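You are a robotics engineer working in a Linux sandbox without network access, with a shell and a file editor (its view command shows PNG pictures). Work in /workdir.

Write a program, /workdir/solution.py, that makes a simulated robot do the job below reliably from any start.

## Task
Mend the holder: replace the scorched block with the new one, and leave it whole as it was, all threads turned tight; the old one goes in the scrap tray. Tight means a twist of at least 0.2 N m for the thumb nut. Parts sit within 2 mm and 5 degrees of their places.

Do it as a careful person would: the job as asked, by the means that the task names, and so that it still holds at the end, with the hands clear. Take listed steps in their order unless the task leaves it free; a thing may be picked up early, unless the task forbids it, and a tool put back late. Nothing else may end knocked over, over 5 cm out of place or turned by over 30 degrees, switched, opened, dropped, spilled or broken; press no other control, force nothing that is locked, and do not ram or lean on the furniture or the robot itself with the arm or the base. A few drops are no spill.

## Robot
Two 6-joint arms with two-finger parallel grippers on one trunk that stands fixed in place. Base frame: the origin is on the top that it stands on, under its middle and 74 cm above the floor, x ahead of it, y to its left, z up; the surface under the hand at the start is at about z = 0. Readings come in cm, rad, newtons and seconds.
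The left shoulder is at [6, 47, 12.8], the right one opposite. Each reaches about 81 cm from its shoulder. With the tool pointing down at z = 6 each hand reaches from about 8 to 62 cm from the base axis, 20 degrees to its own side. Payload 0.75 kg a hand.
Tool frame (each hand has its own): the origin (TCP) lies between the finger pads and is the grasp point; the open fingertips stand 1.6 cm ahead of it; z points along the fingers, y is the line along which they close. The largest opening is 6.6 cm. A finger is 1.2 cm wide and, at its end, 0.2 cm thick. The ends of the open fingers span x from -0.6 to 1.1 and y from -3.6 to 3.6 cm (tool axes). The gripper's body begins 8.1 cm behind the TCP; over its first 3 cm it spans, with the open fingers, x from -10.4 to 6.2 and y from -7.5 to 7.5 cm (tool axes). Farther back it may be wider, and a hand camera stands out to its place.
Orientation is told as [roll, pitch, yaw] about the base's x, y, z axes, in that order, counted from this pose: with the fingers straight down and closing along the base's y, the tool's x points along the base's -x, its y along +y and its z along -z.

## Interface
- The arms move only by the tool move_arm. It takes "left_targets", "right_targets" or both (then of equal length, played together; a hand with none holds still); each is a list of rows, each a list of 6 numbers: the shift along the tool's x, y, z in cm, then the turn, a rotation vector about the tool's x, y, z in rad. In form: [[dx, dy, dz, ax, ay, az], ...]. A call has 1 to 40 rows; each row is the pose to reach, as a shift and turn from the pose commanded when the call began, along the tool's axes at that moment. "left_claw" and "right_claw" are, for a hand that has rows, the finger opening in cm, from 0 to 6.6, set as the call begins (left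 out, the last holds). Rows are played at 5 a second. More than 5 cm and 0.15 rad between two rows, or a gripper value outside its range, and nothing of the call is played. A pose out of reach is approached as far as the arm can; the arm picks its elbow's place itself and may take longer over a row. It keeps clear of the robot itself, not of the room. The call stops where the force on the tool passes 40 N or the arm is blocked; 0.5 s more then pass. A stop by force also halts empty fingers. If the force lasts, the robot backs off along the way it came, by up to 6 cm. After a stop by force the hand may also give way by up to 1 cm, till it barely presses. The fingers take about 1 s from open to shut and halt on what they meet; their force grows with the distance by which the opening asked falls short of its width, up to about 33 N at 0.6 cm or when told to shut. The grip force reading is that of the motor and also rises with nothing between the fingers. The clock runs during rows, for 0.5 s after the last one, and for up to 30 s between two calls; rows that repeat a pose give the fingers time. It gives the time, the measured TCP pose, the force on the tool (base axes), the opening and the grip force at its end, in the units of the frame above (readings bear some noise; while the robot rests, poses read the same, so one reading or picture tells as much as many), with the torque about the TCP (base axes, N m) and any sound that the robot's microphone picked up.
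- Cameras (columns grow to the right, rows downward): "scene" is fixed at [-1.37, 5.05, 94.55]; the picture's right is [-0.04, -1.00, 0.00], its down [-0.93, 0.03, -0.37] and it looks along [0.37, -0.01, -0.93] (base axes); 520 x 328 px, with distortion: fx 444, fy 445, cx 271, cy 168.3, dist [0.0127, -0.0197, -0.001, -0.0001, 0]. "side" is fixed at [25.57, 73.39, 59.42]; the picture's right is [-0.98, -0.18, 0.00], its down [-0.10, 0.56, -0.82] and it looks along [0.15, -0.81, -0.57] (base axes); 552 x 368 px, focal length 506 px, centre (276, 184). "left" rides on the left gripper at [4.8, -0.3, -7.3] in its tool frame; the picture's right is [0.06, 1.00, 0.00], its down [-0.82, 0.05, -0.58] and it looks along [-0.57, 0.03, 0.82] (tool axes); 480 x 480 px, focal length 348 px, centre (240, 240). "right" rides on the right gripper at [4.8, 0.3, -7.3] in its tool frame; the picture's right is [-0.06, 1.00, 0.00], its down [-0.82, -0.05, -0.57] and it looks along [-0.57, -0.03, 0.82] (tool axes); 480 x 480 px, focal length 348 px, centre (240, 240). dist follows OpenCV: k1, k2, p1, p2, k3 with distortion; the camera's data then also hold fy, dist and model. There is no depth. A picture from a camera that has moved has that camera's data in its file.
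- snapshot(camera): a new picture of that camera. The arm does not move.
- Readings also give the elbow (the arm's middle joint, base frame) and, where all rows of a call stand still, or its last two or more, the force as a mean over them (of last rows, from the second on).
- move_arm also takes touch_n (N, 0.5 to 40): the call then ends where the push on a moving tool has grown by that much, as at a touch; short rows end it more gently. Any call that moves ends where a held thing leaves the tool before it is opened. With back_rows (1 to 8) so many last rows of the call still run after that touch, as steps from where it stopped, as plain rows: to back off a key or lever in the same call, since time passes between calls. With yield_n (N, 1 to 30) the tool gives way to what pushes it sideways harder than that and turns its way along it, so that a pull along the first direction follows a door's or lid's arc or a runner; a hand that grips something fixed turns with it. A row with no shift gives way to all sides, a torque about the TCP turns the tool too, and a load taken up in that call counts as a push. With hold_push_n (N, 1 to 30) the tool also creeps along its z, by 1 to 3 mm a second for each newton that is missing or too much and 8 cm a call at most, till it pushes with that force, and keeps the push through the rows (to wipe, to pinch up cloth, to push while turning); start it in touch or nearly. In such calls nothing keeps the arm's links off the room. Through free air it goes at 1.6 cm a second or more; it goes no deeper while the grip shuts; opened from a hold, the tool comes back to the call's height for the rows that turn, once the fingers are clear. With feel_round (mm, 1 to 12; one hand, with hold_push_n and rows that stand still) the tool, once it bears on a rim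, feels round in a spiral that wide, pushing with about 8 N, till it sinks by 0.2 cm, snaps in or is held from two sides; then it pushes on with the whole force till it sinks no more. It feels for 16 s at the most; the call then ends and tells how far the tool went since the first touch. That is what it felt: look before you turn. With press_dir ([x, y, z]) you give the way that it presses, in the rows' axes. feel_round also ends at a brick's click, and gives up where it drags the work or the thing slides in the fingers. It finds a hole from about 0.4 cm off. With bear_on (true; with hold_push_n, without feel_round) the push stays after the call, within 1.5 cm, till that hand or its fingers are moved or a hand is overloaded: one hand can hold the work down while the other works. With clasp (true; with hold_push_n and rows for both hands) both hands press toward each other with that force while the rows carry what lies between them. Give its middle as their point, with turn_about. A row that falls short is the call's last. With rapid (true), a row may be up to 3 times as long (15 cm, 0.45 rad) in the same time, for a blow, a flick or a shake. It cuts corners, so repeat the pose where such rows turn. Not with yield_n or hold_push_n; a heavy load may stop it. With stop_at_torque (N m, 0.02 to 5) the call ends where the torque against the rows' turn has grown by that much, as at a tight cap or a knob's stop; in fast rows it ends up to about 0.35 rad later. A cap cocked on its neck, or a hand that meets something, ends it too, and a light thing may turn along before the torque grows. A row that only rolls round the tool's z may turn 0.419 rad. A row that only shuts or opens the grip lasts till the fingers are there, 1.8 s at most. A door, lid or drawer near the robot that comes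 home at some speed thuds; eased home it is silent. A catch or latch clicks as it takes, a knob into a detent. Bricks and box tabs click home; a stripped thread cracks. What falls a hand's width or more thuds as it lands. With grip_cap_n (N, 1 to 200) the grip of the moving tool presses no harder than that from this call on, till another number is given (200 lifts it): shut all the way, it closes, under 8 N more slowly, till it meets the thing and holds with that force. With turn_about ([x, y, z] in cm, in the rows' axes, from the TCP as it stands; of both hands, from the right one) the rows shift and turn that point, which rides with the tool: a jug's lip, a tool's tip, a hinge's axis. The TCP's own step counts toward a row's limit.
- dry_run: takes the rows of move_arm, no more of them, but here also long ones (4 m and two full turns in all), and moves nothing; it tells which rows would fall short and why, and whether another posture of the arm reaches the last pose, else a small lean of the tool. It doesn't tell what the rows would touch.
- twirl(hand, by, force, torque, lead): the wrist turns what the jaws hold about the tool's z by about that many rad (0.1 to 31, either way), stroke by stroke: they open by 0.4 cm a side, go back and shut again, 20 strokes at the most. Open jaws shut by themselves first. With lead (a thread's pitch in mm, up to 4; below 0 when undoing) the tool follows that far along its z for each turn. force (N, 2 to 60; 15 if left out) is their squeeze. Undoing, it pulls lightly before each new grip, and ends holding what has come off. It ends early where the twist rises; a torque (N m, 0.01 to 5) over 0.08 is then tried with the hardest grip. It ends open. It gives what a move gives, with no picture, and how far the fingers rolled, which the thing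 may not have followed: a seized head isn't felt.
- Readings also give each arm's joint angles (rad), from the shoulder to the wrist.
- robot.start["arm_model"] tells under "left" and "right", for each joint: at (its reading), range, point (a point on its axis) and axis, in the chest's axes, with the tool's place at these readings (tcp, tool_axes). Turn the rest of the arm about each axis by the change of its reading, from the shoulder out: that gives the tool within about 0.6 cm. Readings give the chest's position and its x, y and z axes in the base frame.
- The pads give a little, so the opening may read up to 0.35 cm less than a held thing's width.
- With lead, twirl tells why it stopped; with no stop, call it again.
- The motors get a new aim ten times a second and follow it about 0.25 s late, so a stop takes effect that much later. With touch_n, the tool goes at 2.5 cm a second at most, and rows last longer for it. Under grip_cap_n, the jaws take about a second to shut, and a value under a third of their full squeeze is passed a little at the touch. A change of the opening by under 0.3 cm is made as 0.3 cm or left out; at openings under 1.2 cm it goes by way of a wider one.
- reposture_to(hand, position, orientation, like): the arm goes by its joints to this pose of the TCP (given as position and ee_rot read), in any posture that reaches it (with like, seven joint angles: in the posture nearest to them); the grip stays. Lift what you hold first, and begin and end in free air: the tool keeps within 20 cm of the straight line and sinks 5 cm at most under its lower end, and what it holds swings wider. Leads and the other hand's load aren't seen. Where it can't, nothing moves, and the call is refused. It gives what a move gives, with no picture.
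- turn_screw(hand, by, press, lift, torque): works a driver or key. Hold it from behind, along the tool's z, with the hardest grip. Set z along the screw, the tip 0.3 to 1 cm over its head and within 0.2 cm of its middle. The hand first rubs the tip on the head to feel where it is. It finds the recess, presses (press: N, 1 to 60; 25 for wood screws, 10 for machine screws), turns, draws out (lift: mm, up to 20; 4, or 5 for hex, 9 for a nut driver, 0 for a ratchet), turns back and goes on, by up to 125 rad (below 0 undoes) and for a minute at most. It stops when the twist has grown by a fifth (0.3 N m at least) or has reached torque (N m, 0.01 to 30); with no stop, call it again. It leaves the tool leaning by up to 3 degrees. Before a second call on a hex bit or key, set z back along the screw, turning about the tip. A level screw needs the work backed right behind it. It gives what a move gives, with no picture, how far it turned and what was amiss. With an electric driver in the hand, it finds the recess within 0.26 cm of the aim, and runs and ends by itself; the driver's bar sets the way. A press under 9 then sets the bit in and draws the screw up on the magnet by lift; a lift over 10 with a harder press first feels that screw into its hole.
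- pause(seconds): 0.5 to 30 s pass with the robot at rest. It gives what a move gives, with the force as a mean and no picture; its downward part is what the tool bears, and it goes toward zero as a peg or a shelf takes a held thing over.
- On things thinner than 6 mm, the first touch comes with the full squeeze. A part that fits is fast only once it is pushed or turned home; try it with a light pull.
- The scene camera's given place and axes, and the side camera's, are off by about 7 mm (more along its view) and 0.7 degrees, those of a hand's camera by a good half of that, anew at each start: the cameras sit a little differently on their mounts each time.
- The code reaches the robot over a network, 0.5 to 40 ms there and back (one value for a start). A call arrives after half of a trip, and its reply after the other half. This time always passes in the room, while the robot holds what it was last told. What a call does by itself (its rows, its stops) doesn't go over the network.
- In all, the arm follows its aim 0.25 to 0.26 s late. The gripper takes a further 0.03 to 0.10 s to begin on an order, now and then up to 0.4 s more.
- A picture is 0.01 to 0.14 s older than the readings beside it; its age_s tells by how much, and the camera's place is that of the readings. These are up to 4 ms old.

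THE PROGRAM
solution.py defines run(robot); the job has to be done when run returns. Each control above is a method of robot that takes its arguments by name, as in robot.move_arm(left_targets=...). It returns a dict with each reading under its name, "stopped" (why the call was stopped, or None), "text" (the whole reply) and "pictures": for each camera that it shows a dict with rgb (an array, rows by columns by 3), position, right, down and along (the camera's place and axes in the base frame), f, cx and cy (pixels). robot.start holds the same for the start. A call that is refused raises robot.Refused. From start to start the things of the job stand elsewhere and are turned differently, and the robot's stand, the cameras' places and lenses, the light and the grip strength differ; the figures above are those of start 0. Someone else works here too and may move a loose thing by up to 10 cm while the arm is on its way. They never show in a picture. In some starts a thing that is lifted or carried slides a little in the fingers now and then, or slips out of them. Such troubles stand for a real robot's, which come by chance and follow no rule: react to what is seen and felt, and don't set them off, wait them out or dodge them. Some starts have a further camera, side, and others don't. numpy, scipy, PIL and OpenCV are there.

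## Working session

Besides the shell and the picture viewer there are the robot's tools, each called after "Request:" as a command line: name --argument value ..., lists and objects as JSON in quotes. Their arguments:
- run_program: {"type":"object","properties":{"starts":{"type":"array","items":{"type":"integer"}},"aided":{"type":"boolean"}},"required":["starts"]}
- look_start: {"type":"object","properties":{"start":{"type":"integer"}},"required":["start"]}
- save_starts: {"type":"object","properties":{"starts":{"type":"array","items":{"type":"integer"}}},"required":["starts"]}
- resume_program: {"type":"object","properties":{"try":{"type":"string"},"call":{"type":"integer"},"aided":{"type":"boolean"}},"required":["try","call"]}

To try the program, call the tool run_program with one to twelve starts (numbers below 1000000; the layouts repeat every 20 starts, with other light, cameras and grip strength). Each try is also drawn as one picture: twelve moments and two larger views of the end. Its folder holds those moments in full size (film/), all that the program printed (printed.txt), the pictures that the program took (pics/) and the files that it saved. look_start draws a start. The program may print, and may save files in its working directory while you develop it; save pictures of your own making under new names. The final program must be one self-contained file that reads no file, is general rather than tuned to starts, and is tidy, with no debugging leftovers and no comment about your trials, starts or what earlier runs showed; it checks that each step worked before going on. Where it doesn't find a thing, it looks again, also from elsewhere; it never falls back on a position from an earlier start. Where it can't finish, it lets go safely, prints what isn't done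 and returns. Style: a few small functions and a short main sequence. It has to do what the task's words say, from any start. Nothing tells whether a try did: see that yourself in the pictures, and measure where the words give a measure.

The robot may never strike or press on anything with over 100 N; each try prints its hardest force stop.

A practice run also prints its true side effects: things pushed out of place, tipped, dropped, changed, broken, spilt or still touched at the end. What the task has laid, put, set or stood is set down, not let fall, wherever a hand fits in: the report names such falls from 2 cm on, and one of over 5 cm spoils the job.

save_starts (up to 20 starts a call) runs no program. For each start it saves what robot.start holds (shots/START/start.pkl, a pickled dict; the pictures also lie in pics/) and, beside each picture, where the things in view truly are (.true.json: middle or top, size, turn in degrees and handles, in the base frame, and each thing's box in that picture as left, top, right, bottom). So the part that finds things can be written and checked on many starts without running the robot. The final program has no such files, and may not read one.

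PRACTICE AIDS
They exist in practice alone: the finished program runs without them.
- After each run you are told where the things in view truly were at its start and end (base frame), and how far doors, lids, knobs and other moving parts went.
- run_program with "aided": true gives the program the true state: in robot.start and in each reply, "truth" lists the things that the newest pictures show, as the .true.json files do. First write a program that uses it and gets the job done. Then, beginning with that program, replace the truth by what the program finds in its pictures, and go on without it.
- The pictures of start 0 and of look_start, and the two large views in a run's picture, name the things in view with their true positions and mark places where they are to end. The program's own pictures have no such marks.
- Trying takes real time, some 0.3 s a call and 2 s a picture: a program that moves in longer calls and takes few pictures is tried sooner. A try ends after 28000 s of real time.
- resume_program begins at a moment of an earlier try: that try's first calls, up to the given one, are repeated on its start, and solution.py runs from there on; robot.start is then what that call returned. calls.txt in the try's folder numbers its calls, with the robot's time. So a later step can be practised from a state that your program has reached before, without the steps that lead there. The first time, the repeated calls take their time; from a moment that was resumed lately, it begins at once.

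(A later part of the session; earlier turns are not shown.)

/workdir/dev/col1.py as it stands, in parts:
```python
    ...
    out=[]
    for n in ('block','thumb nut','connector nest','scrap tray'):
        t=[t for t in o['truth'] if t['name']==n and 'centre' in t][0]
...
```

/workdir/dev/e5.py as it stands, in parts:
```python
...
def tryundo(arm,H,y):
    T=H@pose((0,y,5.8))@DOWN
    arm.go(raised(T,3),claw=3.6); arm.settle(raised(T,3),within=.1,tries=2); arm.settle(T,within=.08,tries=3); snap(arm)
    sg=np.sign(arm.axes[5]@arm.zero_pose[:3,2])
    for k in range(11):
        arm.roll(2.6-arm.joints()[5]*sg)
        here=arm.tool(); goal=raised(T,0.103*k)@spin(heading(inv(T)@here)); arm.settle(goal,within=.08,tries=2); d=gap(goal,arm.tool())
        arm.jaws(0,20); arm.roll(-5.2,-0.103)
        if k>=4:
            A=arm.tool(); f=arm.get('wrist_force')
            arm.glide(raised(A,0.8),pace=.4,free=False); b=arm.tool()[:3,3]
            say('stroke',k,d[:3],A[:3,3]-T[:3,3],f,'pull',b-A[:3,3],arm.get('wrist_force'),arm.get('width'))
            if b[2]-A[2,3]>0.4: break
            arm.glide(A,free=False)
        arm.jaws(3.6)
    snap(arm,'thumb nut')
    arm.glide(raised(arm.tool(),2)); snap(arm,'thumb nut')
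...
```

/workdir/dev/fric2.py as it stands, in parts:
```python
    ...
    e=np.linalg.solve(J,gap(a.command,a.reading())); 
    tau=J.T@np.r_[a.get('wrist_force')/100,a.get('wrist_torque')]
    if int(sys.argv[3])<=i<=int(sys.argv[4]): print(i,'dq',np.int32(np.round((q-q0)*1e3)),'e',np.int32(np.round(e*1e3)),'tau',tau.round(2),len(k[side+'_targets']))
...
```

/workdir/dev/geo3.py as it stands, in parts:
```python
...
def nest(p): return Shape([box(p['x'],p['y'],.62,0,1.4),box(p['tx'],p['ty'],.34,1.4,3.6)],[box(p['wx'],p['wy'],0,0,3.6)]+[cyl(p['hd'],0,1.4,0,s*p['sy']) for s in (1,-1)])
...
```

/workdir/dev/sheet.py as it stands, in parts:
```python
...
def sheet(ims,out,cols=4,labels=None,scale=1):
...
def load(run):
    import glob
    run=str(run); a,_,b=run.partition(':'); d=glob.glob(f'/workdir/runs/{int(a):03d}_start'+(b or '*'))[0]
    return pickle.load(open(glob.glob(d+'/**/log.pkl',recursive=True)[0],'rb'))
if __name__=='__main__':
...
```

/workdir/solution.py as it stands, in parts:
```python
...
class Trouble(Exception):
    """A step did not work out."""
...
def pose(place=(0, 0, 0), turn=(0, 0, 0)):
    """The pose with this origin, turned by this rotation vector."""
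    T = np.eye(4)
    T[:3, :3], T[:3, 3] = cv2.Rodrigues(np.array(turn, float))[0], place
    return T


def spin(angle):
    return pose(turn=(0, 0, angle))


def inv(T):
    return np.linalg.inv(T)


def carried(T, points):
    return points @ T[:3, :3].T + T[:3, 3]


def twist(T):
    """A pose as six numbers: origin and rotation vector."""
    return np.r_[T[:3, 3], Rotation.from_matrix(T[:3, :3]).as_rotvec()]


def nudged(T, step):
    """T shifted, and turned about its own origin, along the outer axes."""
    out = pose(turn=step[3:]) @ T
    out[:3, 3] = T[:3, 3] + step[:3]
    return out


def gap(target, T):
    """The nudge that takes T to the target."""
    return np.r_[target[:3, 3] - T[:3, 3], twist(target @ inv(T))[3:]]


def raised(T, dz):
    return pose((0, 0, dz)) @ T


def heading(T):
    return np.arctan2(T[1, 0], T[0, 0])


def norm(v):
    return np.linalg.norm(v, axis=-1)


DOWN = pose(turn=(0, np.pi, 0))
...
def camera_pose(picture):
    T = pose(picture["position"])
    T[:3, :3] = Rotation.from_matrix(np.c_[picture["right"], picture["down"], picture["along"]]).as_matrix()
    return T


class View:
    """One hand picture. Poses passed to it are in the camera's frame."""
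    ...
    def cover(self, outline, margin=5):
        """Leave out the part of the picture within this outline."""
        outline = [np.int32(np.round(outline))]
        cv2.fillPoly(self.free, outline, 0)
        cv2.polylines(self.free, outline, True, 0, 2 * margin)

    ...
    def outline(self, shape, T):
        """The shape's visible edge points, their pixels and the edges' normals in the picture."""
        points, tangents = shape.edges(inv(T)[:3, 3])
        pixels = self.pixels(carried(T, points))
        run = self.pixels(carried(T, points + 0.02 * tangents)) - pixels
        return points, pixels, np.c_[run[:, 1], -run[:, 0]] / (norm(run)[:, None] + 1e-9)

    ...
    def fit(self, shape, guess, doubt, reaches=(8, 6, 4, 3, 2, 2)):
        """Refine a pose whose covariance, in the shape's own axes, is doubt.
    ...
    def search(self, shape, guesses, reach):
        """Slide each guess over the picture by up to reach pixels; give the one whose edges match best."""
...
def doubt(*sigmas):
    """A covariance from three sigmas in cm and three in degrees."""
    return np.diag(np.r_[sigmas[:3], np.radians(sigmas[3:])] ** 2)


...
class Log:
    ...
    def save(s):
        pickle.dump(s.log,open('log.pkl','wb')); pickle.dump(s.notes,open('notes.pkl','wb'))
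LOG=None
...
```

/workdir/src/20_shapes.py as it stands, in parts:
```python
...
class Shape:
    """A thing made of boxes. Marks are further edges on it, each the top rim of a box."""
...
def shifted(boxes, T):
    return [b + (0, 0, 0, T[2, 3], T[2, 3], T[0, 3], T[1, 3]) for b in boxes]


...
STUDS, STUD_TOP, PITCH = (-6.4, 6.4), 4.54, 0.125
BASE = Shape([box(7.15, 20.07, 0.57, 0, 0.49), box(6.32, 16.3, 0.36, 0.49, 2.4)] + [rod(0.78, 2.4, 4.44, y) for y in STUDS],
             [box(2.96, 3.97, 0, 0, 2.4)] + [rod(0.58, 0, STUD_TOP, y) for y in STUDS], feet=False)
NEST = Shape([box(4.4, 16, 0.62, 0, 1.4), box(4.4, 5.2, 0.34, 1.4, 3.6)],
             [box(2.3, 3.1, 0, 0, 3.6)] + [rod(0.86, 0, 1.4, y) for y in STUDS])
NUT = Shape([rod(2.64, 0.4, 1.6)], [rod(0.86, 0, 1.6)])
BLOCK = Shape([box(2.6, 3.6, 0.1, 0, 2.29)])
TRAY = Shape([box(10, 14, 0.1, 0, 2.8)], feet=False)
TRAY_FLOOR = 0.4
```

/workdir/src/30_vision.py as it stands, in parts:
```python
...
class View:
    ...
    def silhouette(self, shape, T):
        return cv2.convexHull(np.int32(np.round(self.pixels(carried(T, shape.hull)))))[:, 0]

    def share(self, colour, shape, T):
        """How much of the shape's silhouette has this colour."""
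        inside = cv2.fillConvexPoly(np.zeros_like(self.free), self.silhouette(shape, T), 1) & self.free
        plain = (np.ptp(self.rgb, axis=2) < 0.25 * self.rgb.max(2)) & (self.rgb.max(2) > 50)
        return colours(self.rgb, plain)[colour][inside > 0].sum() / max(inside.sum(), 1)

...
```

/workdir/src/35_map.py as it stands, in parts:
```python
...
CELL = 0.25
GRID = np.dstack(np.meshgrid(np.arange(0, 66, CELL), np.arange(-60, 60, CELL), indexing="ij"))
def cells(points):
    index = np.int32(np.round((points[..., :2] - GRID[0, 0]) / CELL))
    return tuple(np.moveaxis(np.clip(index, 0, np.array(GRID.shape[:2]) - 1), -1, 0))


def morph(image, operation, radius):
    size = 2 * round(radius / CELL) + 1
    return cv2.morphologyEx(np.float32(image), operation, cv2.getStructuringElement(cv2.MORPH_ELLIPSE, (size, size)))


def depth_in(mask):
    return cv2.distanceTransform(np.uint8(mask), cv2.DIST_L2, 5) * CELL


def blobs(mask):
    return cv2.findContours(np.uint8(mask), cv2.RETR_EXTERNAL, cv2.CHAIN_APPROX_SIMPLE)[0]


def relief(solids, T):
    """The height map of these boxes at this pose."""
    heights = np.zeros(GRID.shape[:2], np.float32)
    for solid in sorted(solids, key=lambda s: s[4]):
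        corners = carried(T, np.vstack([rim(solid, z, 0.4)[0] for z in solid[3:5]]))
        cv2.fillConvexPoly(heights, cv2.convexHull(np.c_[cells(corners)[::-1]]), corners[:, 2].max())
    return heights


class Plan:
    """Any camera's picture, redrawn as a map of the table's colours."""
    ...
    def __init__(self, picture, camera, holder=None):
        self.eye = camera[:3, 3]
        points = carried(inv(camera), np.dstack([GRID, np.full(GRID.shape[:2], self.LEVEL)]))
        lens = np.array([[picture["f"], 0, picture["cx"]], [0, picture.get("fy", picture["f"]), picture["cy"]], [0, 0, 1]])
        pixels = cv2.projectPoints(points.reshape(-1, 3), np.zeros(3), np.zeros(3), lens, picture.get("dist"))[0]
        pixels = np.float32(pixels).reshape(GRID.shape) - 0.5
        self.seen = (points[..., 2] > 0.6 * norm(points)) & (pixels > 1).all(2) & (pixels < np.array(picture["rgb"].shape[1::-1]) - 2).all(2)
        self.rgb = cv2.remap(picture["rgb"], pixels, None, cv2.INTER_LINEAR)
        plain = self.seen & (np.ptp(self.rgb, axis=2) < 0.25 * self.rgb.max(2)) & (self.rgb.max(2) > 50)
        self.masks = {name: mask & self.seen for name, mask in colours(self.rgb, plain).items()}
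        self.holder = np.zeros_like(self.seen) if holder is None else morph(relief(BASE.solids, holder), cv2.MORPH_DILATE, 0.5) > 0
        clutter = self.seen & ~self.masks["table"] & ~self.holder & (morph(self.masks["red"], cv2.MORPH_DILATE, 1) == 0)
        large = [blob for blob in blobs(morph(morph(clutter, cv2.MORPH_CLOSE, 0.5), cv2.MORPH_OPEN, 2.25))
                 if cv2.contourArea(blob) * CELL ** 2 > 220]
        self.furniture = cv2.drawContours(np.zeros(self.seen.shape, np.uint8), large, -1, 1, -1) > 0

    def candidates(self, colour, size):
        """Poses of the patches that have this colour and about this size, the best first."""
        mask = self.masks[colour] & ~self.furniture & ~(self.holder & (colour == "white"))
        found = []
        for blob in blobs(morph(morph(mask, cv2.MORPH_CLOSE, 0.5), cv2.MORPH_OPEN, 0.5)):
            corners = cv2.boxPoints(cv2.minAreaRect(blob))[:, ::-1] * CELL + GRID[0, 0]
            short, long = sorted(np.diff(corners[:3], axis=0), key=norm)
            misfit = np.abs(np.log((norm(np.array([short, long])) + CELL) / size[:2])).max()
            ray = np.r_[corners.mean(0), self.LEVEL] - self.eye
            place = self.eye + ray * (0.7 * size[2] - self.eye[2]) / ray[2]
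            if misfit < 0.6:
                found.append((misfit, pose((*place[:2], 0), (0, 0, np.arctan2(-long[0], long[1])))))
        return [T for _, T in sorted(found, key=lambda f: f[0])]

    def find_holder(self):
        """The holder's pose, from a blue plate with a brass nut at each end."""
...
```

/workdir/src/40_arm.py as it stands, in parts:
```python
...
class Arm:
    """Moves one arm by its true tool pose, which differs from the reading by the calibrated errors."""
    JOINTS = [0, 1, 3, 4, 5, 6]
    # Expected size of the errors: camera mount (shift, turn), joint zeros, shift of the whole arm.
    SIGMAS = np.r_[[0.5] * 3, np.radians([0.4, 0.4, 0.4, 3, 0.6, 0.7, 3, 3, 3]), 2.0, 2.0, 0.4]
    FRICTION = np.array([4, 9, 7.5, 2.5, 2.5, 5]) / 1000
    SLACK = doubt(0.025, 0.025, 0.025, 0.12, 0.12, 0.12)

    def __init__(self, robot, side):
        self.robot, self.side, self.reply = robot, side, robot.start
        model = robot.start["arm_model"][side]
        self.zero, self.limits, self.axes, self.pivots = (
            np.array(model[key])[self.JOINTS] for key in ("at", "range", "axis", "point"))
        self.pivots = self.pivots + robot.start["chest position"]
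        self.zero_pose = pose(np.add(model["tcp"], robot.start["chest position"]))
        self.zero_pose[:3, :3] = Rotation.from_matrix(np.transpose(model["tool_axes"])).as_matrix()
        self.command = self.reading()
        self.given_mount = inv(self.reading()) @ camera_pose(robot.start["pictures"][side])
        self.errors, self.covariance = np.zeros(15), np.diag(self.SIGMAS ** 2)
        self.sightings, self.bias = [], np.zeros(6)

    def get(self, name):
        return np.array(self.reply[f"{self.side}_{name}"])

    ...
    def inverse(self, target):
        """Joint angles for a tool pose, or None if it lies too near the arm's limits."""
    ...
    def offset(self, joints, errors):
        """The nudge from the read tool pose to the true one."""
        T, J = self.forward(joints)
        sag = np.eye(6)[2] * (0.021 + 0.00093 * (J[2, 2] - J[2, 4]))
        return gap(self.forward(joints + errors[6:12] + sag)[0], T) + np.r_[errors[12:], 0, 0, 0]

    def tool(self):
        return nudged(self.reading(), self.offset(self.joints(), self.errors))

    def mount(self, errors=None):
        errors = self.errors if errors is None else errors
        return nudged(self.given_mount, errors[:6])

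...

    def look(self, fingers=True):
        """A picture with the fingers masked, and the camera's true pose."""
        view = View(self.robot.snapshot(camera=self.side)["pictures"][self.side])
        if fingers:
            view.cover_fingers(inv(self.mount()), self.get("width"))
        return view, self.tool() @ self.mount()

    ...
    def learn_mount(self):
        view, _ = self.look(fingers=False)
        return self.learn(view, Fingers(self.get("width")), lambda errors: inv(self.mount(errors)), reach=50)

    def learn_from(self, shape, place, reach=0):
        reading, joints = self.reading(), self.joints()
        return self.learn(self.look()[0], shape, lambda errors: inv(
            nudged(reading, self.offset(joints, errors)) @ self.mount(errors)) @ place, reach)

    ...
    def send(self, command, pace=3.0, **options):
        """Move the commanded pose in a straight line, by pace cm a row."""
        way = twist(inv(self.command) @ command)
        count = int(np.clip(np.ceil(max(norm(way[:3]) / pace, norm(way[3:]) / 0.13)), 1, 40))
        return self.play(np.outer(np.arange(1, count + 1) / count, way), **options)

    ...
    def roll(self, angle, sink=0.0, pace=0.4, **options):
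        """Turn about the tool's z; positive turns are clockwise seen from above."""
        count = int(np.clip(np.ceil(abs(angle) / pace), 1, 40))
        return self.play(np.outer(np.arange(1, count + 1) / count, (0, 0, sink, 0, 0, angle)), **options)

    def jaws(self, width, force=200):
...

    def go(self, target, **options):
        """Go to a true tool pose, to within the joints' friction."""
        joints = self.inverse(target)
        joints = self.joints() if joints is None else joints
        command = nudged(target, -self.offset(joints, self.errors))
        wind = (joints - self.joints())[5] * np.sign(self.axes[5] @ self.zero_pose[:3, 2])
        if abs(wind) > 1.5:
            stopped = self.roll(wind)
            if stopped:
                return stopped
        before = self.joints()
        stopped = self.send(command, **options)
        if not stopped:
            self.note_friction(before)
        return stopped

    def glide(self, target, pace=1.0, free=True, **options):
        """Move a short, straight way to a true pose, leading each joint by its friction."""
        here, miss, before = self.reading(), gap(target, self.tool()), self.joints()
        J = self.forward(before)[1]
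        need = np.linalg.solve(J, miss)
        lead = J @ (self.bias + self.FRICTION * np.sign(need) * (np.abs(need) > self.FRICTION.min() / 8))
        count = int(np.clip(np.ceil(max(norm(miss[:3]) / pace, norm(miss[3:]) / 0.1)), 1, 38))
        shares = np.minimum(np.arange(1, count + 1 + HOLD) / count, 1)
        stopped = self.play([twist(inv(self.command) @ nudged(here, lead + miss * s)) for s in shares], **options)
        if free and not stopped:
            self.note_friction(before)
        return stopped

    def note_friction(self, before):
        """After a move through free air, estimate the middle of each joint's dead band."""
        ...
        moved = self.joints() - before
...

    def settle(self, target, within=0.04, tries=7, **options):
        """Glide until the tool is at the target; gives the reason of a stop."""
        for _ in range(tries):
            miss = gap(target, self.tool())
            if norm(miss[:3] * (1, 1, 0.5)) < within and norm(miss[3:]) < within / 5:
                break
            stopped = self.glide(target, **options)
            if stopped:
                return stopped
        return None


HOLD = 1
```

View /workdir/view/a.png

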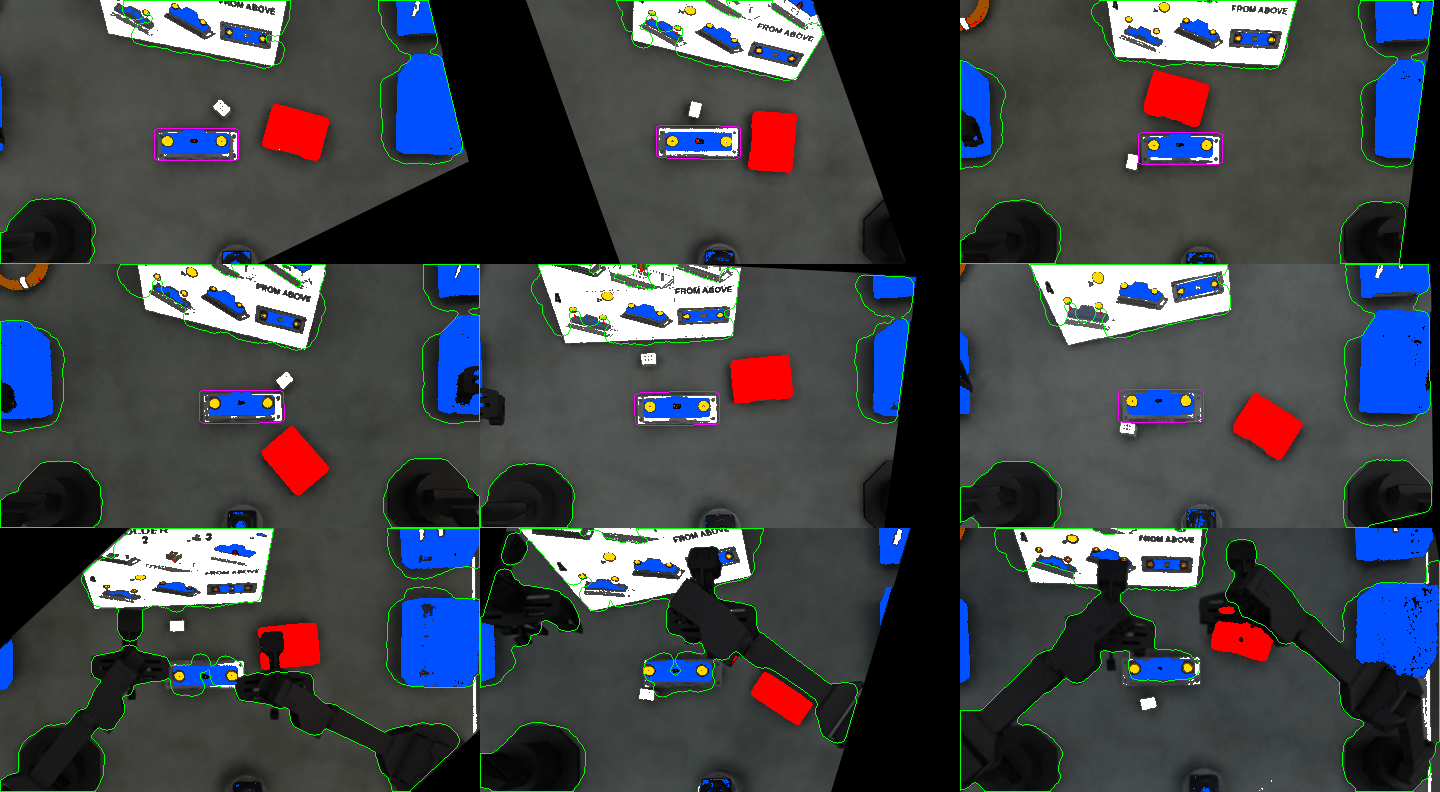

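```bash
cd /workdir && python3 - <<'E'
s=open('src/35_map.py').read()
s=s.replace('''        large = [blob for blob in blobs(morph(morph(clutter, cv2.MORPH_CLOSE, 0.5), cv2.MORPH_OPEN, 2.25))
                 if cv2.contourArea(blob) * CELL ** 2 > 220]
        self.furniture = cv2.drawContours(np.zeros(self.seen.shape, np.uint8), large, -1, 1, -1) > 0
''','''        self.furniture = filled(morph(filled(morph(clutter, cv2.MORPH_CLOSE, 1)), cv2.MORPH_OPEN, 2.5), 220)
''')
s=s.replace('''def relief(''','''def filled(mask, least_area=0):
    large = [blob for blob in blobs(mask) if cv2.contourArea(blob) * CELL ** 2 >= least_area]
    return cv2.drawContours(np.zeros(mask.shape, np.uint8), large, -1, 1, -1) > 0


def relief(''')
s=s.replace('''        mask = self.masks[colour] & ~self.furniture & ~(self.holder & (colour == "white"))
''','''        mask = self.masks[colour] & (depth_in(~self.furniture) > 0.6) & ~(self.holder & (colour == "white"))
''')
open('src/35_map.py','w').write(s)

s=open('src/40_arm.py').read()
s=s.replace("\n\nHOLD = 1","").replace("count + 1 + HOLD","count + 2")
s=s.replace("[4, 9, 7.5, 2.5, 2.5, 5]","[4.5, 10, 7.3, 1.2, 1.2, 5]")
s=s.replace("(np.abs(need) > self.FRICTION.min() / 8)","(np.abs(need) > 0.0008)")
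s=s.replace('''        self.sightings, self.bias = [], np.zeros(6)
''','''        self.sightings, self.bias = [], np.zeros(6)
        self.part, self.grip = None, None
''')
s=s.replace('''    def look(self, fingers=True):
        """A picture with the fingers masked, and the camera's true pose."""
        view = View(self.robot.snapshot(camera=self.side)["pictures"][self.side])
''','''    def picture(self):
        return self.robot.snapshot(camera=self.side)["pictures"][self.side]

    def look(self, fingers=True):
        """A picture with the fingers masked, and the camera's true pose."""
        view = View(self.picture())
''')
a=s.index("    def go(self"); b=s.index("    def glide(self")
s=s[:a]+'''    def wrist(self, joints=None):
        """How far the wrist is rolled, in the sense of roll()."""
        return (self.joints() if joints is None else joints)[5] * np.sign(self.axes[5] @ self.zero_pose[:3, 2])

    def uncorrected(self, target):
        """The reading at which the tool is at this true pose."""
        joints = self.inverse(target)
        return nudged(target, -self.offset(self.joints() if joints is None else joints, self.errors))

    def reaches(self, target, rise=5):
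        return all(self.inverse(self.uncorrected(raised(target, dz))) is not None for dz in (0, rise))

    def go(self, target, **options):
        """Go straight to a true tool pose, to within the joints' friction."""
        before = self.joints()
        stopped = self.send(self.uncorrected(target), **options)
        if not stopped:
            self.note_friction(before)
        return stopped

'''+s[b:]
a=s.index("    def settle(self")
s=s[:a]+'''    def settle(self, target, within=(0.1, 0.1, 0.12), tries=8):
        """Glide until the tool is within so much of the target, along its own axes."""
        for _ in range(tries):
            miss = twist(inv(target) @ self.tool())
            if norm(np.r_[miss[:3] / within, miss[3:] / 0.015]) < 1.1:
                break
            stopped = self.glide(target, touch_n=12)
            if stopped:
                return stopped
        return None


'''
open('src/40_arm.py','w').write(s)
E
cat > src/50_bench.py <<'E'
# ---------------------------------------------------------------- the bench and what is on it

class Part:
    """A loose thing. It looks the same at each of its turns about z; seat is its pose on the holder."""

    def __init__(self, name, shape, colour, turns, seat=None, grip_height=0.0, grip_turns=0, seated=True):
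        self.name, self.shape, self.colour, self.seated = name, shape, colour, seated
        self.seat, self.place = None if seat is None else pose(seat), None
        self.turns = [spin(2 * np.pi * k / turns) for k in range(turns)]
        self.grips = [pose((0, 0, grip_height)) @ spin(2 * np.pi * k / grip_turns) @ DOWN for k in range(grip_turns)]

    def width(self, grip):
        """The part's size between the fingers of a tool at this pose in its frame."""
        return np.ptp(self.shape.hull @ grip[:3, 1])


def hand_points(opening):
    """Points on the open fingers and on the underside of the gripper, in the tool frame."""
    fingers = [(x, side * (opening / 2 + y), 1.66 - up) for up in (0, 0.6, 1.2, 2, 3, 4.5, 6, 8) for side in (1, -1)
               for x in np.linspace(-0.16 - 0.37 * up, 0.83 + 0.2 * up, 3) for y in (0, 0.17 + 0.43 * up)]
    return np.array(fingers + [(x, y, -8.1) for x in np.linspace(-10.4, 6.2, 9) for y in np.linspace(-7.5, 7.5, 9)])


def levelled(T, z=None):
    return pose((*T[:2, 3], T[2, 3] if z is None else z), (0, 0, heading(T)))


class Bench:
    """Both arms, and where everything is believed to be."""

    def __init__(self, robot):
        self.robot, self.arms = robot, [Arm(robot, "left"), Arm(robot, "right")]
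        self.holder, self.plan = None, None
        self.nuts = [Part("thumb nut", NUT, "brass", 8, (0, y, 3.8), 2.0, 8) for y in STUDS]
        self.nest = Part("nest", NEST, "blue", 1, (0, 0, 2.4), 3.4, 2)
        self.old = Part("scorched block", BLOCK, "brown", 2, (0, 0, 1.4), 3.0, 4)
        self.new = Part("new block", BLOCK, "white", 2, (0, 0, 1.4), 3.0, 4, seated=False)
        self.tray = Part("scrap tray", TRAY, "red", 2, seated=False)
        self.parts = [*self.nuts, self.nest, self.old, self.new, self.tray]

    # -- what is where

    def holder_shape(self):
        """The holder with the parts that now show on it."""
        shown = [p for p in self.parts if p.seated and not (self.nest.seated and p.shape is BLOCK)]
        return Shape(BASE.solids + [b for p in shown for b in shifted(p.shape.solids, p.seat)],
                     BASE.marks + [b for p in shown for b in shifted(p.shape.marks, p.seat)], feet=False)

    def heights(self, without=None):
        """A height map of everything; furniture is taken to rise steeply from its outline."""
        layers = [np.minimum(2 * depth_in(self.plan.furniture), 27), 40 * (norm(GRID) < 4), relief(BASE.solids, self.holder)]
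        for part in self.parts:
            if part is not without and part.place is not None:
                layers.append(relief(part.shape.solids + PINS * (part.shape is BLOCK), part.place))
                if part is self.tray:
                    layers[-1][depth_in(layers[-1]) > 0.7] = TRAY_FLOOR
        return np.float32(np.max(layers, 0))

    def survey(self):
        """Look at the table with the scene camera and update the loose things' places."""
        for arm in self.arms:
            self.rest(arm)
        picture = self.robot.snapshot(camera="scene")["pictures"]["scene"]
        if self.holder is None:
            self.holder = Plan(picture, camera_pose(picture)).find_holder()
            if self.holder is None:
                raise Trouble("the holder is not in sight")
            for part in self.parts:
                part.place = self.holder @ part.seat if part.seated else None
        self.plan = Plan(picture, camera_pose(picture), self.holder)
        loose = [part for part in self.parts if not part.seated and all(arm.part is not part for arm in self.arms)]
        found = {part: self.plan.candidates(part.colour, part.shape.size) for part in loose}
        for part in loose:
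            if part.place is not None and not any(norm((T - part.place)[:2, 3]) < 1.5 for T in found[part]):
                part.last, part.place = part.place, None
        for part in loose:
            if part.place is None:
                self.adopt(part, found[part])

    def adopt(self, part, candidates):
        """Take the likeliest candidate that no other part claims."""
        taken = [p.place for p in self.parts if p.colour == part.colour and p.place is not None] + part.refuted
        free = [T for T in candidates if all(norm((T - other)[:2, 3]) > 2 for other in taken)]
        free.sort(key=lambda T: not any(arm.reaches(T @ part.grips[0]) for arm in self.arms) if part.grips else 0)
        if free:
            part.place = min((free[0], free[0] @ spin(np.pi)), key=lambda T: -T[:3, 0] @ part.last[:3, 0])

    def sight(self, arm, part):
        """Find a lying part near its believed place in the hand camera, and refine that place."""
        view, camera = self.look(arm)
        level = levelled(part.place, part.level)
        angles = {NUT: [0], BLOCK: range(0, 180, 6)}.get(part.shape, range(-12, 13, 3))
        found = camera @ view.search(part.shape, [inv(camera) @ level @ spin(a) for a in np.radians(angles)], 60)
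        top = carried(found, np.array([0, 0, 0.8 * part.shape.size[2]])) - camera[:3, 3]
        found[:3, 3] = camera[:3, 3] + top * (part.level + 0.8 * part.shape.size[2] - camera[2, 3]) / top[2]
        seen, _, match = view.fit(part.shape, inv(camera) @ levelled(found, part.level), doubt(0.5, 0.5, 0.3, 0.5, 0.5, 5))
        if match < 0.5 or view.share(part.colour, part.shape, seen) < 0.25:
            return False
        part.place = min((camera @ seen @ turn for turn in part.turns), key=lambda T: -T[:3, 0] @ part.place[:3, 0])
        return True

    def sight_holder(self, arm):
        """The holder's pose as this arm's camera has it from here."""
        view, camera = self.look(arm)
        seen, _, match = view.fit(self.holder_shape(), inv(camera) @ self.holder, doubt(0.1, 0.1, 0.1, 0.3, 0.3, 0.3))
        return camera @ seen if match > 0.4 else self.holder

    def look(self, arm):
        """A hand picture. A held part's grip is measured anew in it, and the part then masked."""
        view, camera = arm.look()
        if arm.part:
            seen, _, match = view.fit(arm.part.shape, inv(arm.mount()) @ inv(arm.grip), doubt(0.2, 0.2, 0.2, 3, 3, 3))
            if match > 0.4:
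                arm.grip = inv(arm.mount() @ seen)
            view.cover(view.silhouette(arm.part.shape, inv(arm.mount()) @ inv(arm.grip)))
        return view, camera

    # -- getting about

    def rest(self, arm):
        """Lift the hand out of the way, in front of its own shoulder."""
        target = pose(arm.pivots[1] * (1, 1, 0) + (19, 0, 24)) @ DOWN
        if norm((arm.tool() - target)[:3, 3]) > 4:
            arm.go(raised(arm.tool(), max(0, 14 - arm.tool()[2, 3])))
            self.travel(arm, target) if self.plan else arm.go(target)

    def travel(self, arm, target, **options):
        """Go to a pose over whatever lies between, rolling the wrist where there is room for it."""
        for other in self.arms:
            if other is not arm and abs(target[1, 3]) < 40:
                self.rest(other)
        heights, points = morph(self.heights(arm.part), cv2.MORPH_DILATE, 1.25), hand_points(arm.get("width"))
        if arm.part:
            points = np.vstack([points, carried(inv(arm.grip), arm.part.shape.hull)])

        def lift(poses):
            swept = np.vstack([carried(T, points) for T in poses])
            return max(0.0, (heights[cells(swept)] + 1.2 - swept[:, 2]).max())

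        def leg(end):
            start, way = arm.tool(), gap(end, arm.tool())
            up = lift([nudged(start, way * share) for share in np.linspace(0, 1, 25)])
            for T in [raised(start, up), raised(end, up), end] if up > 0.3 else [end]:
                self.expect_free(arm, arm.go(T, **options))

        joints = arm.inverse(target)
        wind = 0 if joints is None else arm.wrist(joints) - arm.wrist()
        if abs(wind) > 1:
            inward = (arm.pivots[1] + (19, 0, 0) - arm.tool()[:3, 3]) * (1, 1, 0)
            places = [pose(inward * share) @ arm.tool() for share in np.linspace(0, 1, 9)]
            lifts = [lift([T @ spin(a) for a in np.linspace(0, wind, 16)]) for T in places]
            best = int(np.argmin(lifts + 3 * np.arange(9)))
            if best or lifts[0]:
                leg(raised(places[best], lifts[best]))
            self.expect_free(arm, arm.roll(wind))
        leg(target)

    def expect_free(self, arm, stopped):
        """Check after a move that nothing was in the way and that a held part is still held."""
        part = arm.part
        if part and (arm.get("width") < part.width(arm.grip) - 0.7 or "left the tool" in (stopped or "")):
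            part.last, part.place, arm.part = arm.tool() @ inv(arm.grip), None, None
            raise Trouble(f"the {part.name} slipped out of the fingers")
        if stopped:
            raise Trouble("the hand met something on its way")

    def choose(self, part, goals=()):
        """The arm, grip and goal with most room for the hand; None if no arm reaches the part and a goal."""
        heights = self.heights(part)
        grown = [morph(heights, cv2.MORPH_DILATE, margin) for margin in (0, 0.25, 0.5, 0.75, 1, 1.5, 2)]

        def worth(arm, T, grip):
            points = carried(T @ grip, hand_points(part.width(grip) + 1))
            room = sum((layer[cells(points)] < points[:, 2]).all() for layer in grown)
            return np.sqrt(room) if room and arm.reaches(T @ grip) else -np.inf

        options = []
        for arm, grip in itertools.product(self.arms, part.grips):
            first = worth(arm, part.place, grip)
            for goal in (list(goals) or [part.place]) if first > 0 else ():
                last = worth(arm, goal, grip)
                if last > 0:
                    rolls = [arm.wrist(arm.inverse(arm.uncorrected(T @ grip))) for T in (part.place, goal)]
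                    effort = 0.05 * (abs(rolls[0] - arm.wrist()) + abs(rolls[1] - rolls[0])) + 0.02 * norm(goal[:3, 3] - arm.pivots[1])
                    options.append((first + last - effort, arm, grip, goal))
        return max(options, key=lambda o: o[0])[1:] if options else None

    def free_spot(self, arm, users):
        """A clear place near by for the held part, within reach of this arm and of the users."""
        part, here = arm.part, levelled(arm.tool() @ inv(arm.grip), 0)
        room = depth_in((self.heights(part) == 0) & self.plan.seen)
        footprint = carried(levelled(pose(), 0) @ spin(heading(here)), part.shape.hull)[:, :2]
        spots = GRID[::4, ::4].reshape(-1, 2)
        clear = room[cells(spots[:, None] + footprint)].min(1)
        cost = norm(spots - here[:2, 3]) - 6 * np.minimum(clear, 4.5) + 2 * np.maximum(0, 18 - norm(spots))
        for user in {arm, *users}:
            cost += 3 * np.maximum(0, norm(spots - user.pivots[1, :2]) - 53)
        for k in np.argsort(np.where(clear > 1.5, cost, np.inf))[:60]:
            T = pose((*spots[k], 0), (0, 0, heading(here)))
            if arm.reaches(T @ arm.grip) and all(any(u.reaches(T @ g) for g in part.grips) for u in users):
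                return T
        raise Trouble(f"there is no free place for the {part.name}")


E
sed -i 's/^TRAY_FLOOR = 0.4/PINS, TRAY_FLOOR = [box(1.1, 1.9, 0.1, 2.29, 3.4)], 0.4/' src/20_shapes.py
python3 - <<'E'
s=open('/workdir/src/50_bench.py').read()
s=s.replace('''        self.turns = [spin''','''        self.last, self.level, self.refuted = pose(), 0.0, []
        self.turns = [spin''')
open('/workdir/src/50_bench.py','w').write(s)
E
printf '\n\n' >> src/20_shapes.py
cat > src/60_steps.py <<'E'
# ---------------------------------------------------------------- steps of the job

STROKE = 5.2


def calibrate(bench, arm):
    """Fit the fingers, then the holder from several sides, leaning the tool where it is far."""
    if not arm.learn_mount():
        raise Trouble(f"the {arm.side} hand camera does not show its fingers")
    side, good = np.sign(arm.pivots[1, 1]), 0
    outward = np.cross(bench.holder[:3, 3] - arm.pivots[1], (0, 0, 1))
    for x, y, z, yaw, pitch in [(-2, 2, 11, 0, 0), (0, 9, 9, -1.5, 0), (3, 3, 9, -2.8, 0), (-1, 0, 6.5, 0, 0), (0, 3, 10, 0, 0.45)]:
        view = pose((x, y * side, z), (0, 0, yaw * side)) @ pose(turn=(0, pitch, 0)) @ DOWN
        leaned = [nudged(raised(bench.holder, 3), np.r_[0, 0, 0, outward / norm(outward) * lean]) @ view for lean in np.arange(0, 0.7, 0.1)]
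        target = next((T for T in leaned if arm.reaches(T, 0)), None)
        if target is not None:
            bench.travel(arm, target)
            good += arm.learn_from(bench.holder_shape(), bench.holder, reach=(90, 25, 25, 0, 0)[good])
    if good < 3:
        raise Trouble(f"the {arm.side} hand camera does not find the holder")


def straddle(bench, part, goals=()):
    """Put open fingers round a part. Gives the arm and the goal, or None if no arm reaches both."""
    plan = None
    for _ in range(3):
        if part.place is None:
            bench.survey()
        if part.place is None:
            raise Trouble(f"the {part.name} is not in sight")
        chosen = bench.choose(part, goals)
        if chosen is None:
            return None
        if plan and chosen[0] is arm and norm(gap(raised(part.place @ chosen[1], 5), arm.tool())[3:]) < 0.8:
            break
        plan = arm, grip, goal = chosen
        bench.travel(arm, raised(part.place @ grip, 5), claw=6.6)
        refine(bench, arm, part)
    arm, grip, goal = chosen
    bench.expect_free(arm, arm.go(raised(part.place @ grip, 2.5), claw=min(part.width(grip) + 1.2, 6.6)))
    refine(bench, arm, part)
    bench.expect_free(arm, arm.settle(raised(part.place @ grip, 2), (0.15, 0.15, 0.3)))
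    bench.expect_free(arm, arm.settle(part.place @ grip, (0.06 if part.shape is NUT else 0.12, 0.12, 0.1)))
    return arm, goal


def refine(bench, arm, part):
    if part.seated:
        part.place = bench.sight_holder(arm) @ part.seat
    elif not bench.sight(arm, part):
        part.last, part.place = part.place, None
        raise Trouble(f"the {part.name} is not where it was")


def take(bench, arm, part):
    """Shut the fingers on a part and check that they hold it."""
    arm.jaws(0, 30)
    grip = inv(part.place) @ arm.tool()
    if abs(arm.get("width") - part.width(grip)) > 0.4:
        arm.jaws(min(part.width(grip) + 1.2, 6.6))
        arm.glide(raised(arm.tool(), 3))
        part.last, part.place = part.place, part.place if part.seated else None
        raise Trouble(f"the fingers missed the {part.name}")
    arm.part, arm.grip = part, grip


def lift(bench, arm, height):
    """Draw the held part straight up."""
    part, start = arm.part, arm.tool()
    part.seated, part.place = False, None
    for dz in np.linspace(0, height, int(height / 1.2) + 2)[1:]:
        bench.expect_free(arm, arm.glide(raised(start, dz), pace=0.5, free=False, touch_n=25))
    bench.look(arm)


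def pick(bench, part, goals=()):
    """Pick a part up with an arm that reaches one of the goals; the other arm brings it over if need be."""
    chosen = straddle(bench, part, goals)
    if chosen is None and goals:
        users = [a for a in bench.arms if any(a.reaches(goal @ grip) for goal in goals for grip in part.grips)]
        park(bench, pick(bench, part)[0], users[:1])
        chosen = straddle(bench, part, goals)
    if chosen is None:
        raise Trouble(f"the {part.name} is out of reach")
    take(bench, chosen[0], part)
    lift(bench, chosen[0], {NEST: 3.3, BLOCK: 2.2}[part.shape] if part.seated else 1.1)
    return chosen


def release(bench, arm, place):
    """Let go of the held part, which stays at this place, and draw back."""
    part, arm.part = arm.part, None
    part.place = place
    arm.glide(arm.tool(), free=False)
    arm.jaws(min(part.width(arm.grip) + 1.2, 6.6))
    arm.glide(raised(arm.tool(), 3))


def set_down(bench, arm, place):
    """Lower the held part until it stands, and let go."""
    part = arm.part
    bench.travel(arm, raised(place, 1.5) @ arm.grip)
    bench.look(arm)
    bench.expect_free(arm, arm.settle(raised(place, 0.6) @ arm.grip, (0.2, 0.2, 0.3)))
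    arm.glide(raised(place, -1.2) @ arm.grip, pace=0.25, free=False, touch_n=4)
    bench.expect_free(arm, None)
    if (arm.tool() @ inv(arm.grip))[2, 3] > place[2, 3] + 0.8:
        raise Trouble(f"something lies where the {part.name} was to go")
    part.level = place[2, 3]
    release(bench, arm, levelled(arm.tool() @ inv(arm.grip), part.level))


def park(bench, arm, users):
    set_down(bench, arm, bench.free_spot(arm, users))


def insert(bench, arm, turn, rim_height, depth):
    """Lower the held part onto its seat, which takes it from rim_height on, until it has sunk by depth."""
    part = arm.part
    bench.travel(arm, raised(bench.holder @ part.seat @ turn, rim_height + 1.3) @ arm.grip)
    for attempt in range(14):
        seat = bench.sight_holder(arm) @ part.seat @ turn
        aside = 0.05 * max(0, attempt - 1) ** 0.6 * np.array([np.cos(2.4 * attempt), np.sin(2.4 * attempt), 0])
        target = pose(aside) @ seat @ arm.grip
        bench.expect_free(arm, arm.settle(raised(target, rim_height + 0.35), (0.06, 0.06, 0.2)))
        for _ in range(3):
            arm.glide(raised(target, rim_height - depth - 0.5), pace=0.25, free=False, touch_n=7)
            bench.expect_free(arm, None)
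            sunk = rim_height - (arm.tool() - target)[2, 3]
            say('push', attempt, round(sunk, 2), mmdeg(gap(target, arm.tool())), arm.get('wrist_force'))
            if sunk > depth - 0.12:
                return seat
            if sunk < 0.4:
                break
            target[:2, 3] = arm.tool()[:2, 3]
        arm.glide(raised(target, rim_height + 0.6), pace=0.5, free=False)
    raise Trouble(f"the {part.name} does not go onto its seat")


def held_fast(arm):
    """Pull lightly at the gripped nut; a nut that is on its thread does not follow."""
    start = arm.tool()
    arm.glide(raised(start, 0.9), pace=0.45, free=False)
    rise = (arm.tool() - start)[2, 3]
    say('pull', round(rise, 2), arm.get('wrist_force'))
    if rise < 0.55:
        arm.glide(start, free=False)
    return rise < 0.55


def regrip(arm, nut, wrist):
    """Open, roll the wrist back, and take the nut again."""
    arm.jaws(3.6)
    arm.roll(wrist - arm.wrist())
    target = nut.place @ nut.grips[0]
    arm.settle(target @ spin(heading(inv(target) @ arm.tool())), (0.08, 0.12, 0.12), tries=4)
    arm.jaws(0, 25)


def unscrew(bench, nut):
    arm, _ = straddle(bench, nut)
    for stroke in range(12):
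        regrip(arm, nut, STROKE / 2)
        arm.roll(-STROKE, -PITCH * STROKE / 2 / np.pi)
        nut.place = raised(nut.place, PITCH * STROKE / 2 / np.pi)
        if stroke > 3 and not held_fast(arm):
            arm.part, arm.grip = nut, nut.grips[0]
            lift(bench, arm, 0.6)
            return park(bench, arm, [arm])
    raise Trouble("a thumb nut does not come off")


def screw_on(bench, nut):
    arm, _ = pick(bench, nut, [bench.holder @ nut.seat @ turn for turn in nut.turns])
    rim_height = STUD_TOP - nut.seat[2, 3]
    bench.travel(arm, raised(bench.holder @ nut.seat, rim_height + 2) @ spin(heading(arm.tool() @ inv(arm.grip))) @ arm.grip)
    arm.roll(-STROKE / 2 - arm.wrist())
    for attempt in range(4):
        seat = bench.sight_holder(arm) @ nut.seat
        seat = seat @ spin(heading(inv(seat) @ arm.tool() @ inv(arm.grip)))
        target = seat @ arm.grip
        say('grip', mmdeg(twist(inv(nut.grips[0]) @ spin(-heading(arm.grip @ inv(nut.grips[0]))) @ arm.grip)))
        arm.settle(raised(target, rim_height + 0.35), (0.05, 0.05, 0.2))
        report('hover', arm, target)
        arm.glide(raised(target, rim_height - 0.7), pace=0.25, free=False)
        report('down', arm, target)
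        arm.roll(STROKE, 0.1, stop_at_torque=0.15)
        report('turned', arm, target)
        if held_fast(arm):
            break
        arm.roll(-STROKE / 2 - arm.wrist())
    else:
        raise Trouble("a thumb nut does not catch its thread")
    arm.part, nut.seated = None, True
    nut.place = raised(seat, rim_height - 0.1)
    for stroke in range(9):
        regrip(arm, nut, -STROKE / 2)
        stopped = arm.roll(STROKE, 0.1, stop_at_torque=0.15)
        nut.place = raised(nut.place, -0.1)
        report('stroke', arm, target)
        if stopped:
            break
    nut.place = seat
    regrip(arm, nut, -1)
    report('before', arm, target)
    for _ in range(2):
        arm.roll(0.6, pace=0.03, stop_at_torque=0.15)
        report('tight', arm, target)
    arm.jaws(3.6)
    arm.glide(raised(arm.tool(), 3))


def scrap(bench):
    bench.survey()
    arm, _ = pick(bench, bench.old, [raised(bench.tray.place @ spin(a), TRAY_FLOOR) for a in np.arange(4) * np.pi / 2])
    goal = inv(bench.tray.place) @ _
    bench.travel(arm, raised(bench.tray.place @ goal, 6) @ arm.grip)
    if not bench.sight(arm, bench.tray):
        raise Trouble("the tray is not where it was")
    set_down(bench, arm, levelled(bench.tray.place @ goal, TRAY_FLOOR))


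def fit_part(bench, part, rim_height):
    arm, goal = pick(bench, part, [bench.holder @ part.seat @ turn for turn in part.turns])
    seat = insert(bench, arm, inv(bench.holder @ part.seat) @ goal, rim_height, rim_height)
    part.seated = True
    release(bench, arm, seat)


def run(robot):
    bench = Bench(robot)
    bench.survey()
    for arm in bench.arms[::-1]:
        calibrate(bench, arm)
    for nut in bench.nuts:
        unscrew(bench, nut)
    arm, _ = pick(bench, bench.nest)
    park(bench, arm, [arm])
    scrap(bench)
    fit_part(bench, bench.new, 1.0)
    fit_part(bench, bench.nest, STUD_TOP - 2.4)
    for nut in bench.nuts:
        screw_on(bench, nut)
    bench.survey()
E
cat > dev/foot.py <<'E'

# ======== development only
import pickle, sys, time, traceback, functools
np.set_printoptions(precision=2, suppress=True, linewidth=170)
class Log:
    def __init__(s, robot):
        s.r=robot; s.start=robot.start; s.Refused=robot.Refused; s.log=[('start',{},robot.start)]; s.notes=[]; s.text=[]
    def __getattr__(s,name):
        f=getattr(s.r,name)
        def g(**k):
            o=f(**k); s.log.append((name,k,o))
            if o.get('stopped'): say('STOP',o['stopped'][:120])
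            snd=[l for l in o.get('text','').split('\n') if 'sound' in l.lower() or 'heard' in l.lower()]
            if snd: say('SOUND',snd[0][:100])
            return o
        return g
    def save(s):
        for n,k,o in s.log:
            for p in o.get('pictures',{}).values():
                if 'rgb' in p: p['png']=cv2.imencode('.png',p.pop('rgb'))[1]
        pickle.dump(s.log,open('log.pkl','wb')); pickle.dump(s.notes,open('notes.pkl','wb')); open('trace.txt','w').write('\n'.join(s.text)+'\n')
LOG=None
def say(*a): LOG.text.append(' '.join(map(str,('[%d %.0fs]'%(len(LOG.log)-1,LOG.log[-1][2].get('clock',0)),)+a)))
def mmdeg(v): return np.r_[v[:3]*10,np.degrees(v[3:])].round(1)
def true_things(name):
    for n,k,o in LOG.log[::-1]:
        if 'truth' in o and o.get('pictures'):
            return [(t['centre'],t['yaw'],t['tilt']) for t in o['truth'] if t['name']==name and 'centre' in t]
    return []
def report(tag,arm,target):
    f,t,w=arm.get('wrist_force'),arm.get('wrist_torque'),arm.wrist()
    if 'truth' in LOG.start: arm.picture()
    near=[x for x in true_things('thumb nut') if np.hypot(x[0][0]-target[0,3],x[0][1]-target[1,3])<5]
    say(tag,mmdeg(-gap(target,arm.tool()))[:3],f,t,'wrist %.2f'%w,arm.get('width'),near)
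_fit=View.fit
def _fit2(s,shape,guess,d,*a,**k):
    out=_fit(s,shape,guess,d,*a,**k)
    name={id(NUT):'nut',id(NEST):'nest',id(BLOCK):'block',id(TRAY):'tray'}.get(id(shape),type(shape).__name__)
    LOG.notes.append(('fit',len(LOG.log)-1,s.outline(shape,out[0])[1],out[2],out[0],guess,name))
    say(' fit',name,round(out[2],2),mmdeg(twist(inv(guess)@out[0])))
    return out
View.fit=_fit2
_share=View.share
def _share2(s,*a):
    out=_share(s,*a); say(' share',a[0],round(out,2)); return out
View.share=_share2
def _traced(f):
    @functools.wraps(f)
    def g(*a,**k):
        say('>',f.__name__,*[getattr(x,'name',None) or getattr(x,'side',None) for x in a if isinstance(x,(Part,Arm))])
        try: return f(*a,**k)
        except Trouble as t:
            if not getattr(t,'told',0): say('TROUBLE',t); print('[%d]'%(len(LOG.log)-1),t); t.told=1
            raise
    return g
for _n in 'calibrate straddle pick set_down insert unscrew screw_on scrap fit_part tighten'.split():
    if _n in globals(): globals()[_n]=_traced(globals()[_n])
Bench.survey=_traced(Bench.survey)
_run=run
def run(robot):
    global LOG
    LOG=Log(robot)
    try: _run(LOG)
    except Trouble: pass
    except Exception: say(traceback.format_exc()); print(traceback.format_exc()[-400:])
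    finally: LOG.save()
E
python3 - <<'E'
s=open('/workdir/dev/sheet.py').read()
s=s.replace("    return pickle.load(open(glob.glob(d+'/**/log.pkl',recursive=True)[0],'rb'))","""    log=pickle.load(open(glob.glob(d+'/**/log.pkl',recursive=True)[0],'rb'))
    for n,k,o in log:
        for p in o.get('pictures',{}).values():
            if 'png' in p: p['rgb']=cv2.imdecode(p['png'],1)
    return log""")
open('/workdir/dev/sheet.py','w').write(s)
E
cat > mk.sh <<'E'
#!/bin/sh
cd /workdir; cat src/[1-6]*.py dev/foot.py > solution.py; python3 -c "import solution"
E
chmod +x mk.sh; ./mk.sh; grep -h "left the tool\|leaves" -r runs/*/printed.txt | head -3; python3 - <<'E'
import sys; sys.path.insert(0,'/workdir/dev')
from sheet import *
log=load('8'); print(log[74][2]['text']); print(list(log[74][2])); print(log[73][2]['text'][:600], list(log[73][2]))
E
```

```text
42 roll 1.8 t 61.4 pos [29.48 16.85  8.47] [0.4   0.287 0.285] F [ 1.  -1.5 -0.4] T [ 0.01 -0.05  0.03] w 0.0 stopped in row 5 (left hand): the held thing left the tool; the commanded pose is now the measured one
clock: 108.2
left_position: [31.89, 28.01, 2.03]
left_ee_rot: [0.002, 0.002, 0.038]
left_wrist_force: [0.4, -1.0, 2.0]
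left_wrist_torque: [0.0, 0.04, -0.03]
left_width: 2.59
left_grip_force: 20.2
left_joint angles: [0.632, 0.126, 0.0, 2.168, 0.002, 0.852, 0.668]
left_elbow: [13.78, 41.31, 41.78]
right_position: [24.67, -45.06, 21.7]
right_ee_rot: [0.017, 0.007, 0.0]
right_wrist_force: [-0.1, 0.1, 0.0]
right_wrist_torque: [-0.03, -0.03, 0.02]
right_width: 6.59
right_grip_force: 0.1
right_joint angles: [0.086, -0.567, 0.0, 2.126, 0.017, 1.59, 0.084]
right_elbow: [-4.99, -47.89, 41.3]
left joints allow a turn about the tool's z of: [3.665, -2.269]
chest position: [0.0, -0.02, 12.79]
chest axes: [[1.0, 0.0, 0.0], [0.0, 1.0, 0.0], [0.0, 0.0, 1.0]]
stopped in row 5 (left hand): the force on the tool changed by as much as was asked; the commanded pose now lies on the row's line, as far along as the tool got
['stopped', 'text', 'clock', 'left_position', 'left_ee_rot', 'left_wrist_force', 'left_wrist_torque', 'left_width', 'left_grip_force', 'left_joint angles', 'left_elbow', 'right_position', 'right_ee_rot', 'right_wrist_force', 'right_wrist_torque', 'right_width', 'right_grip_force', 'right_joint angles', 'right_elbow', "left joints allow a turn about the tool's z of", 'chest position', 'chest axes', 'stopped in row 5 (left hand)', 'truth', 'pictures']
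taken ['stopped', 'text', 'taken', 'truth', 'pictures']
```

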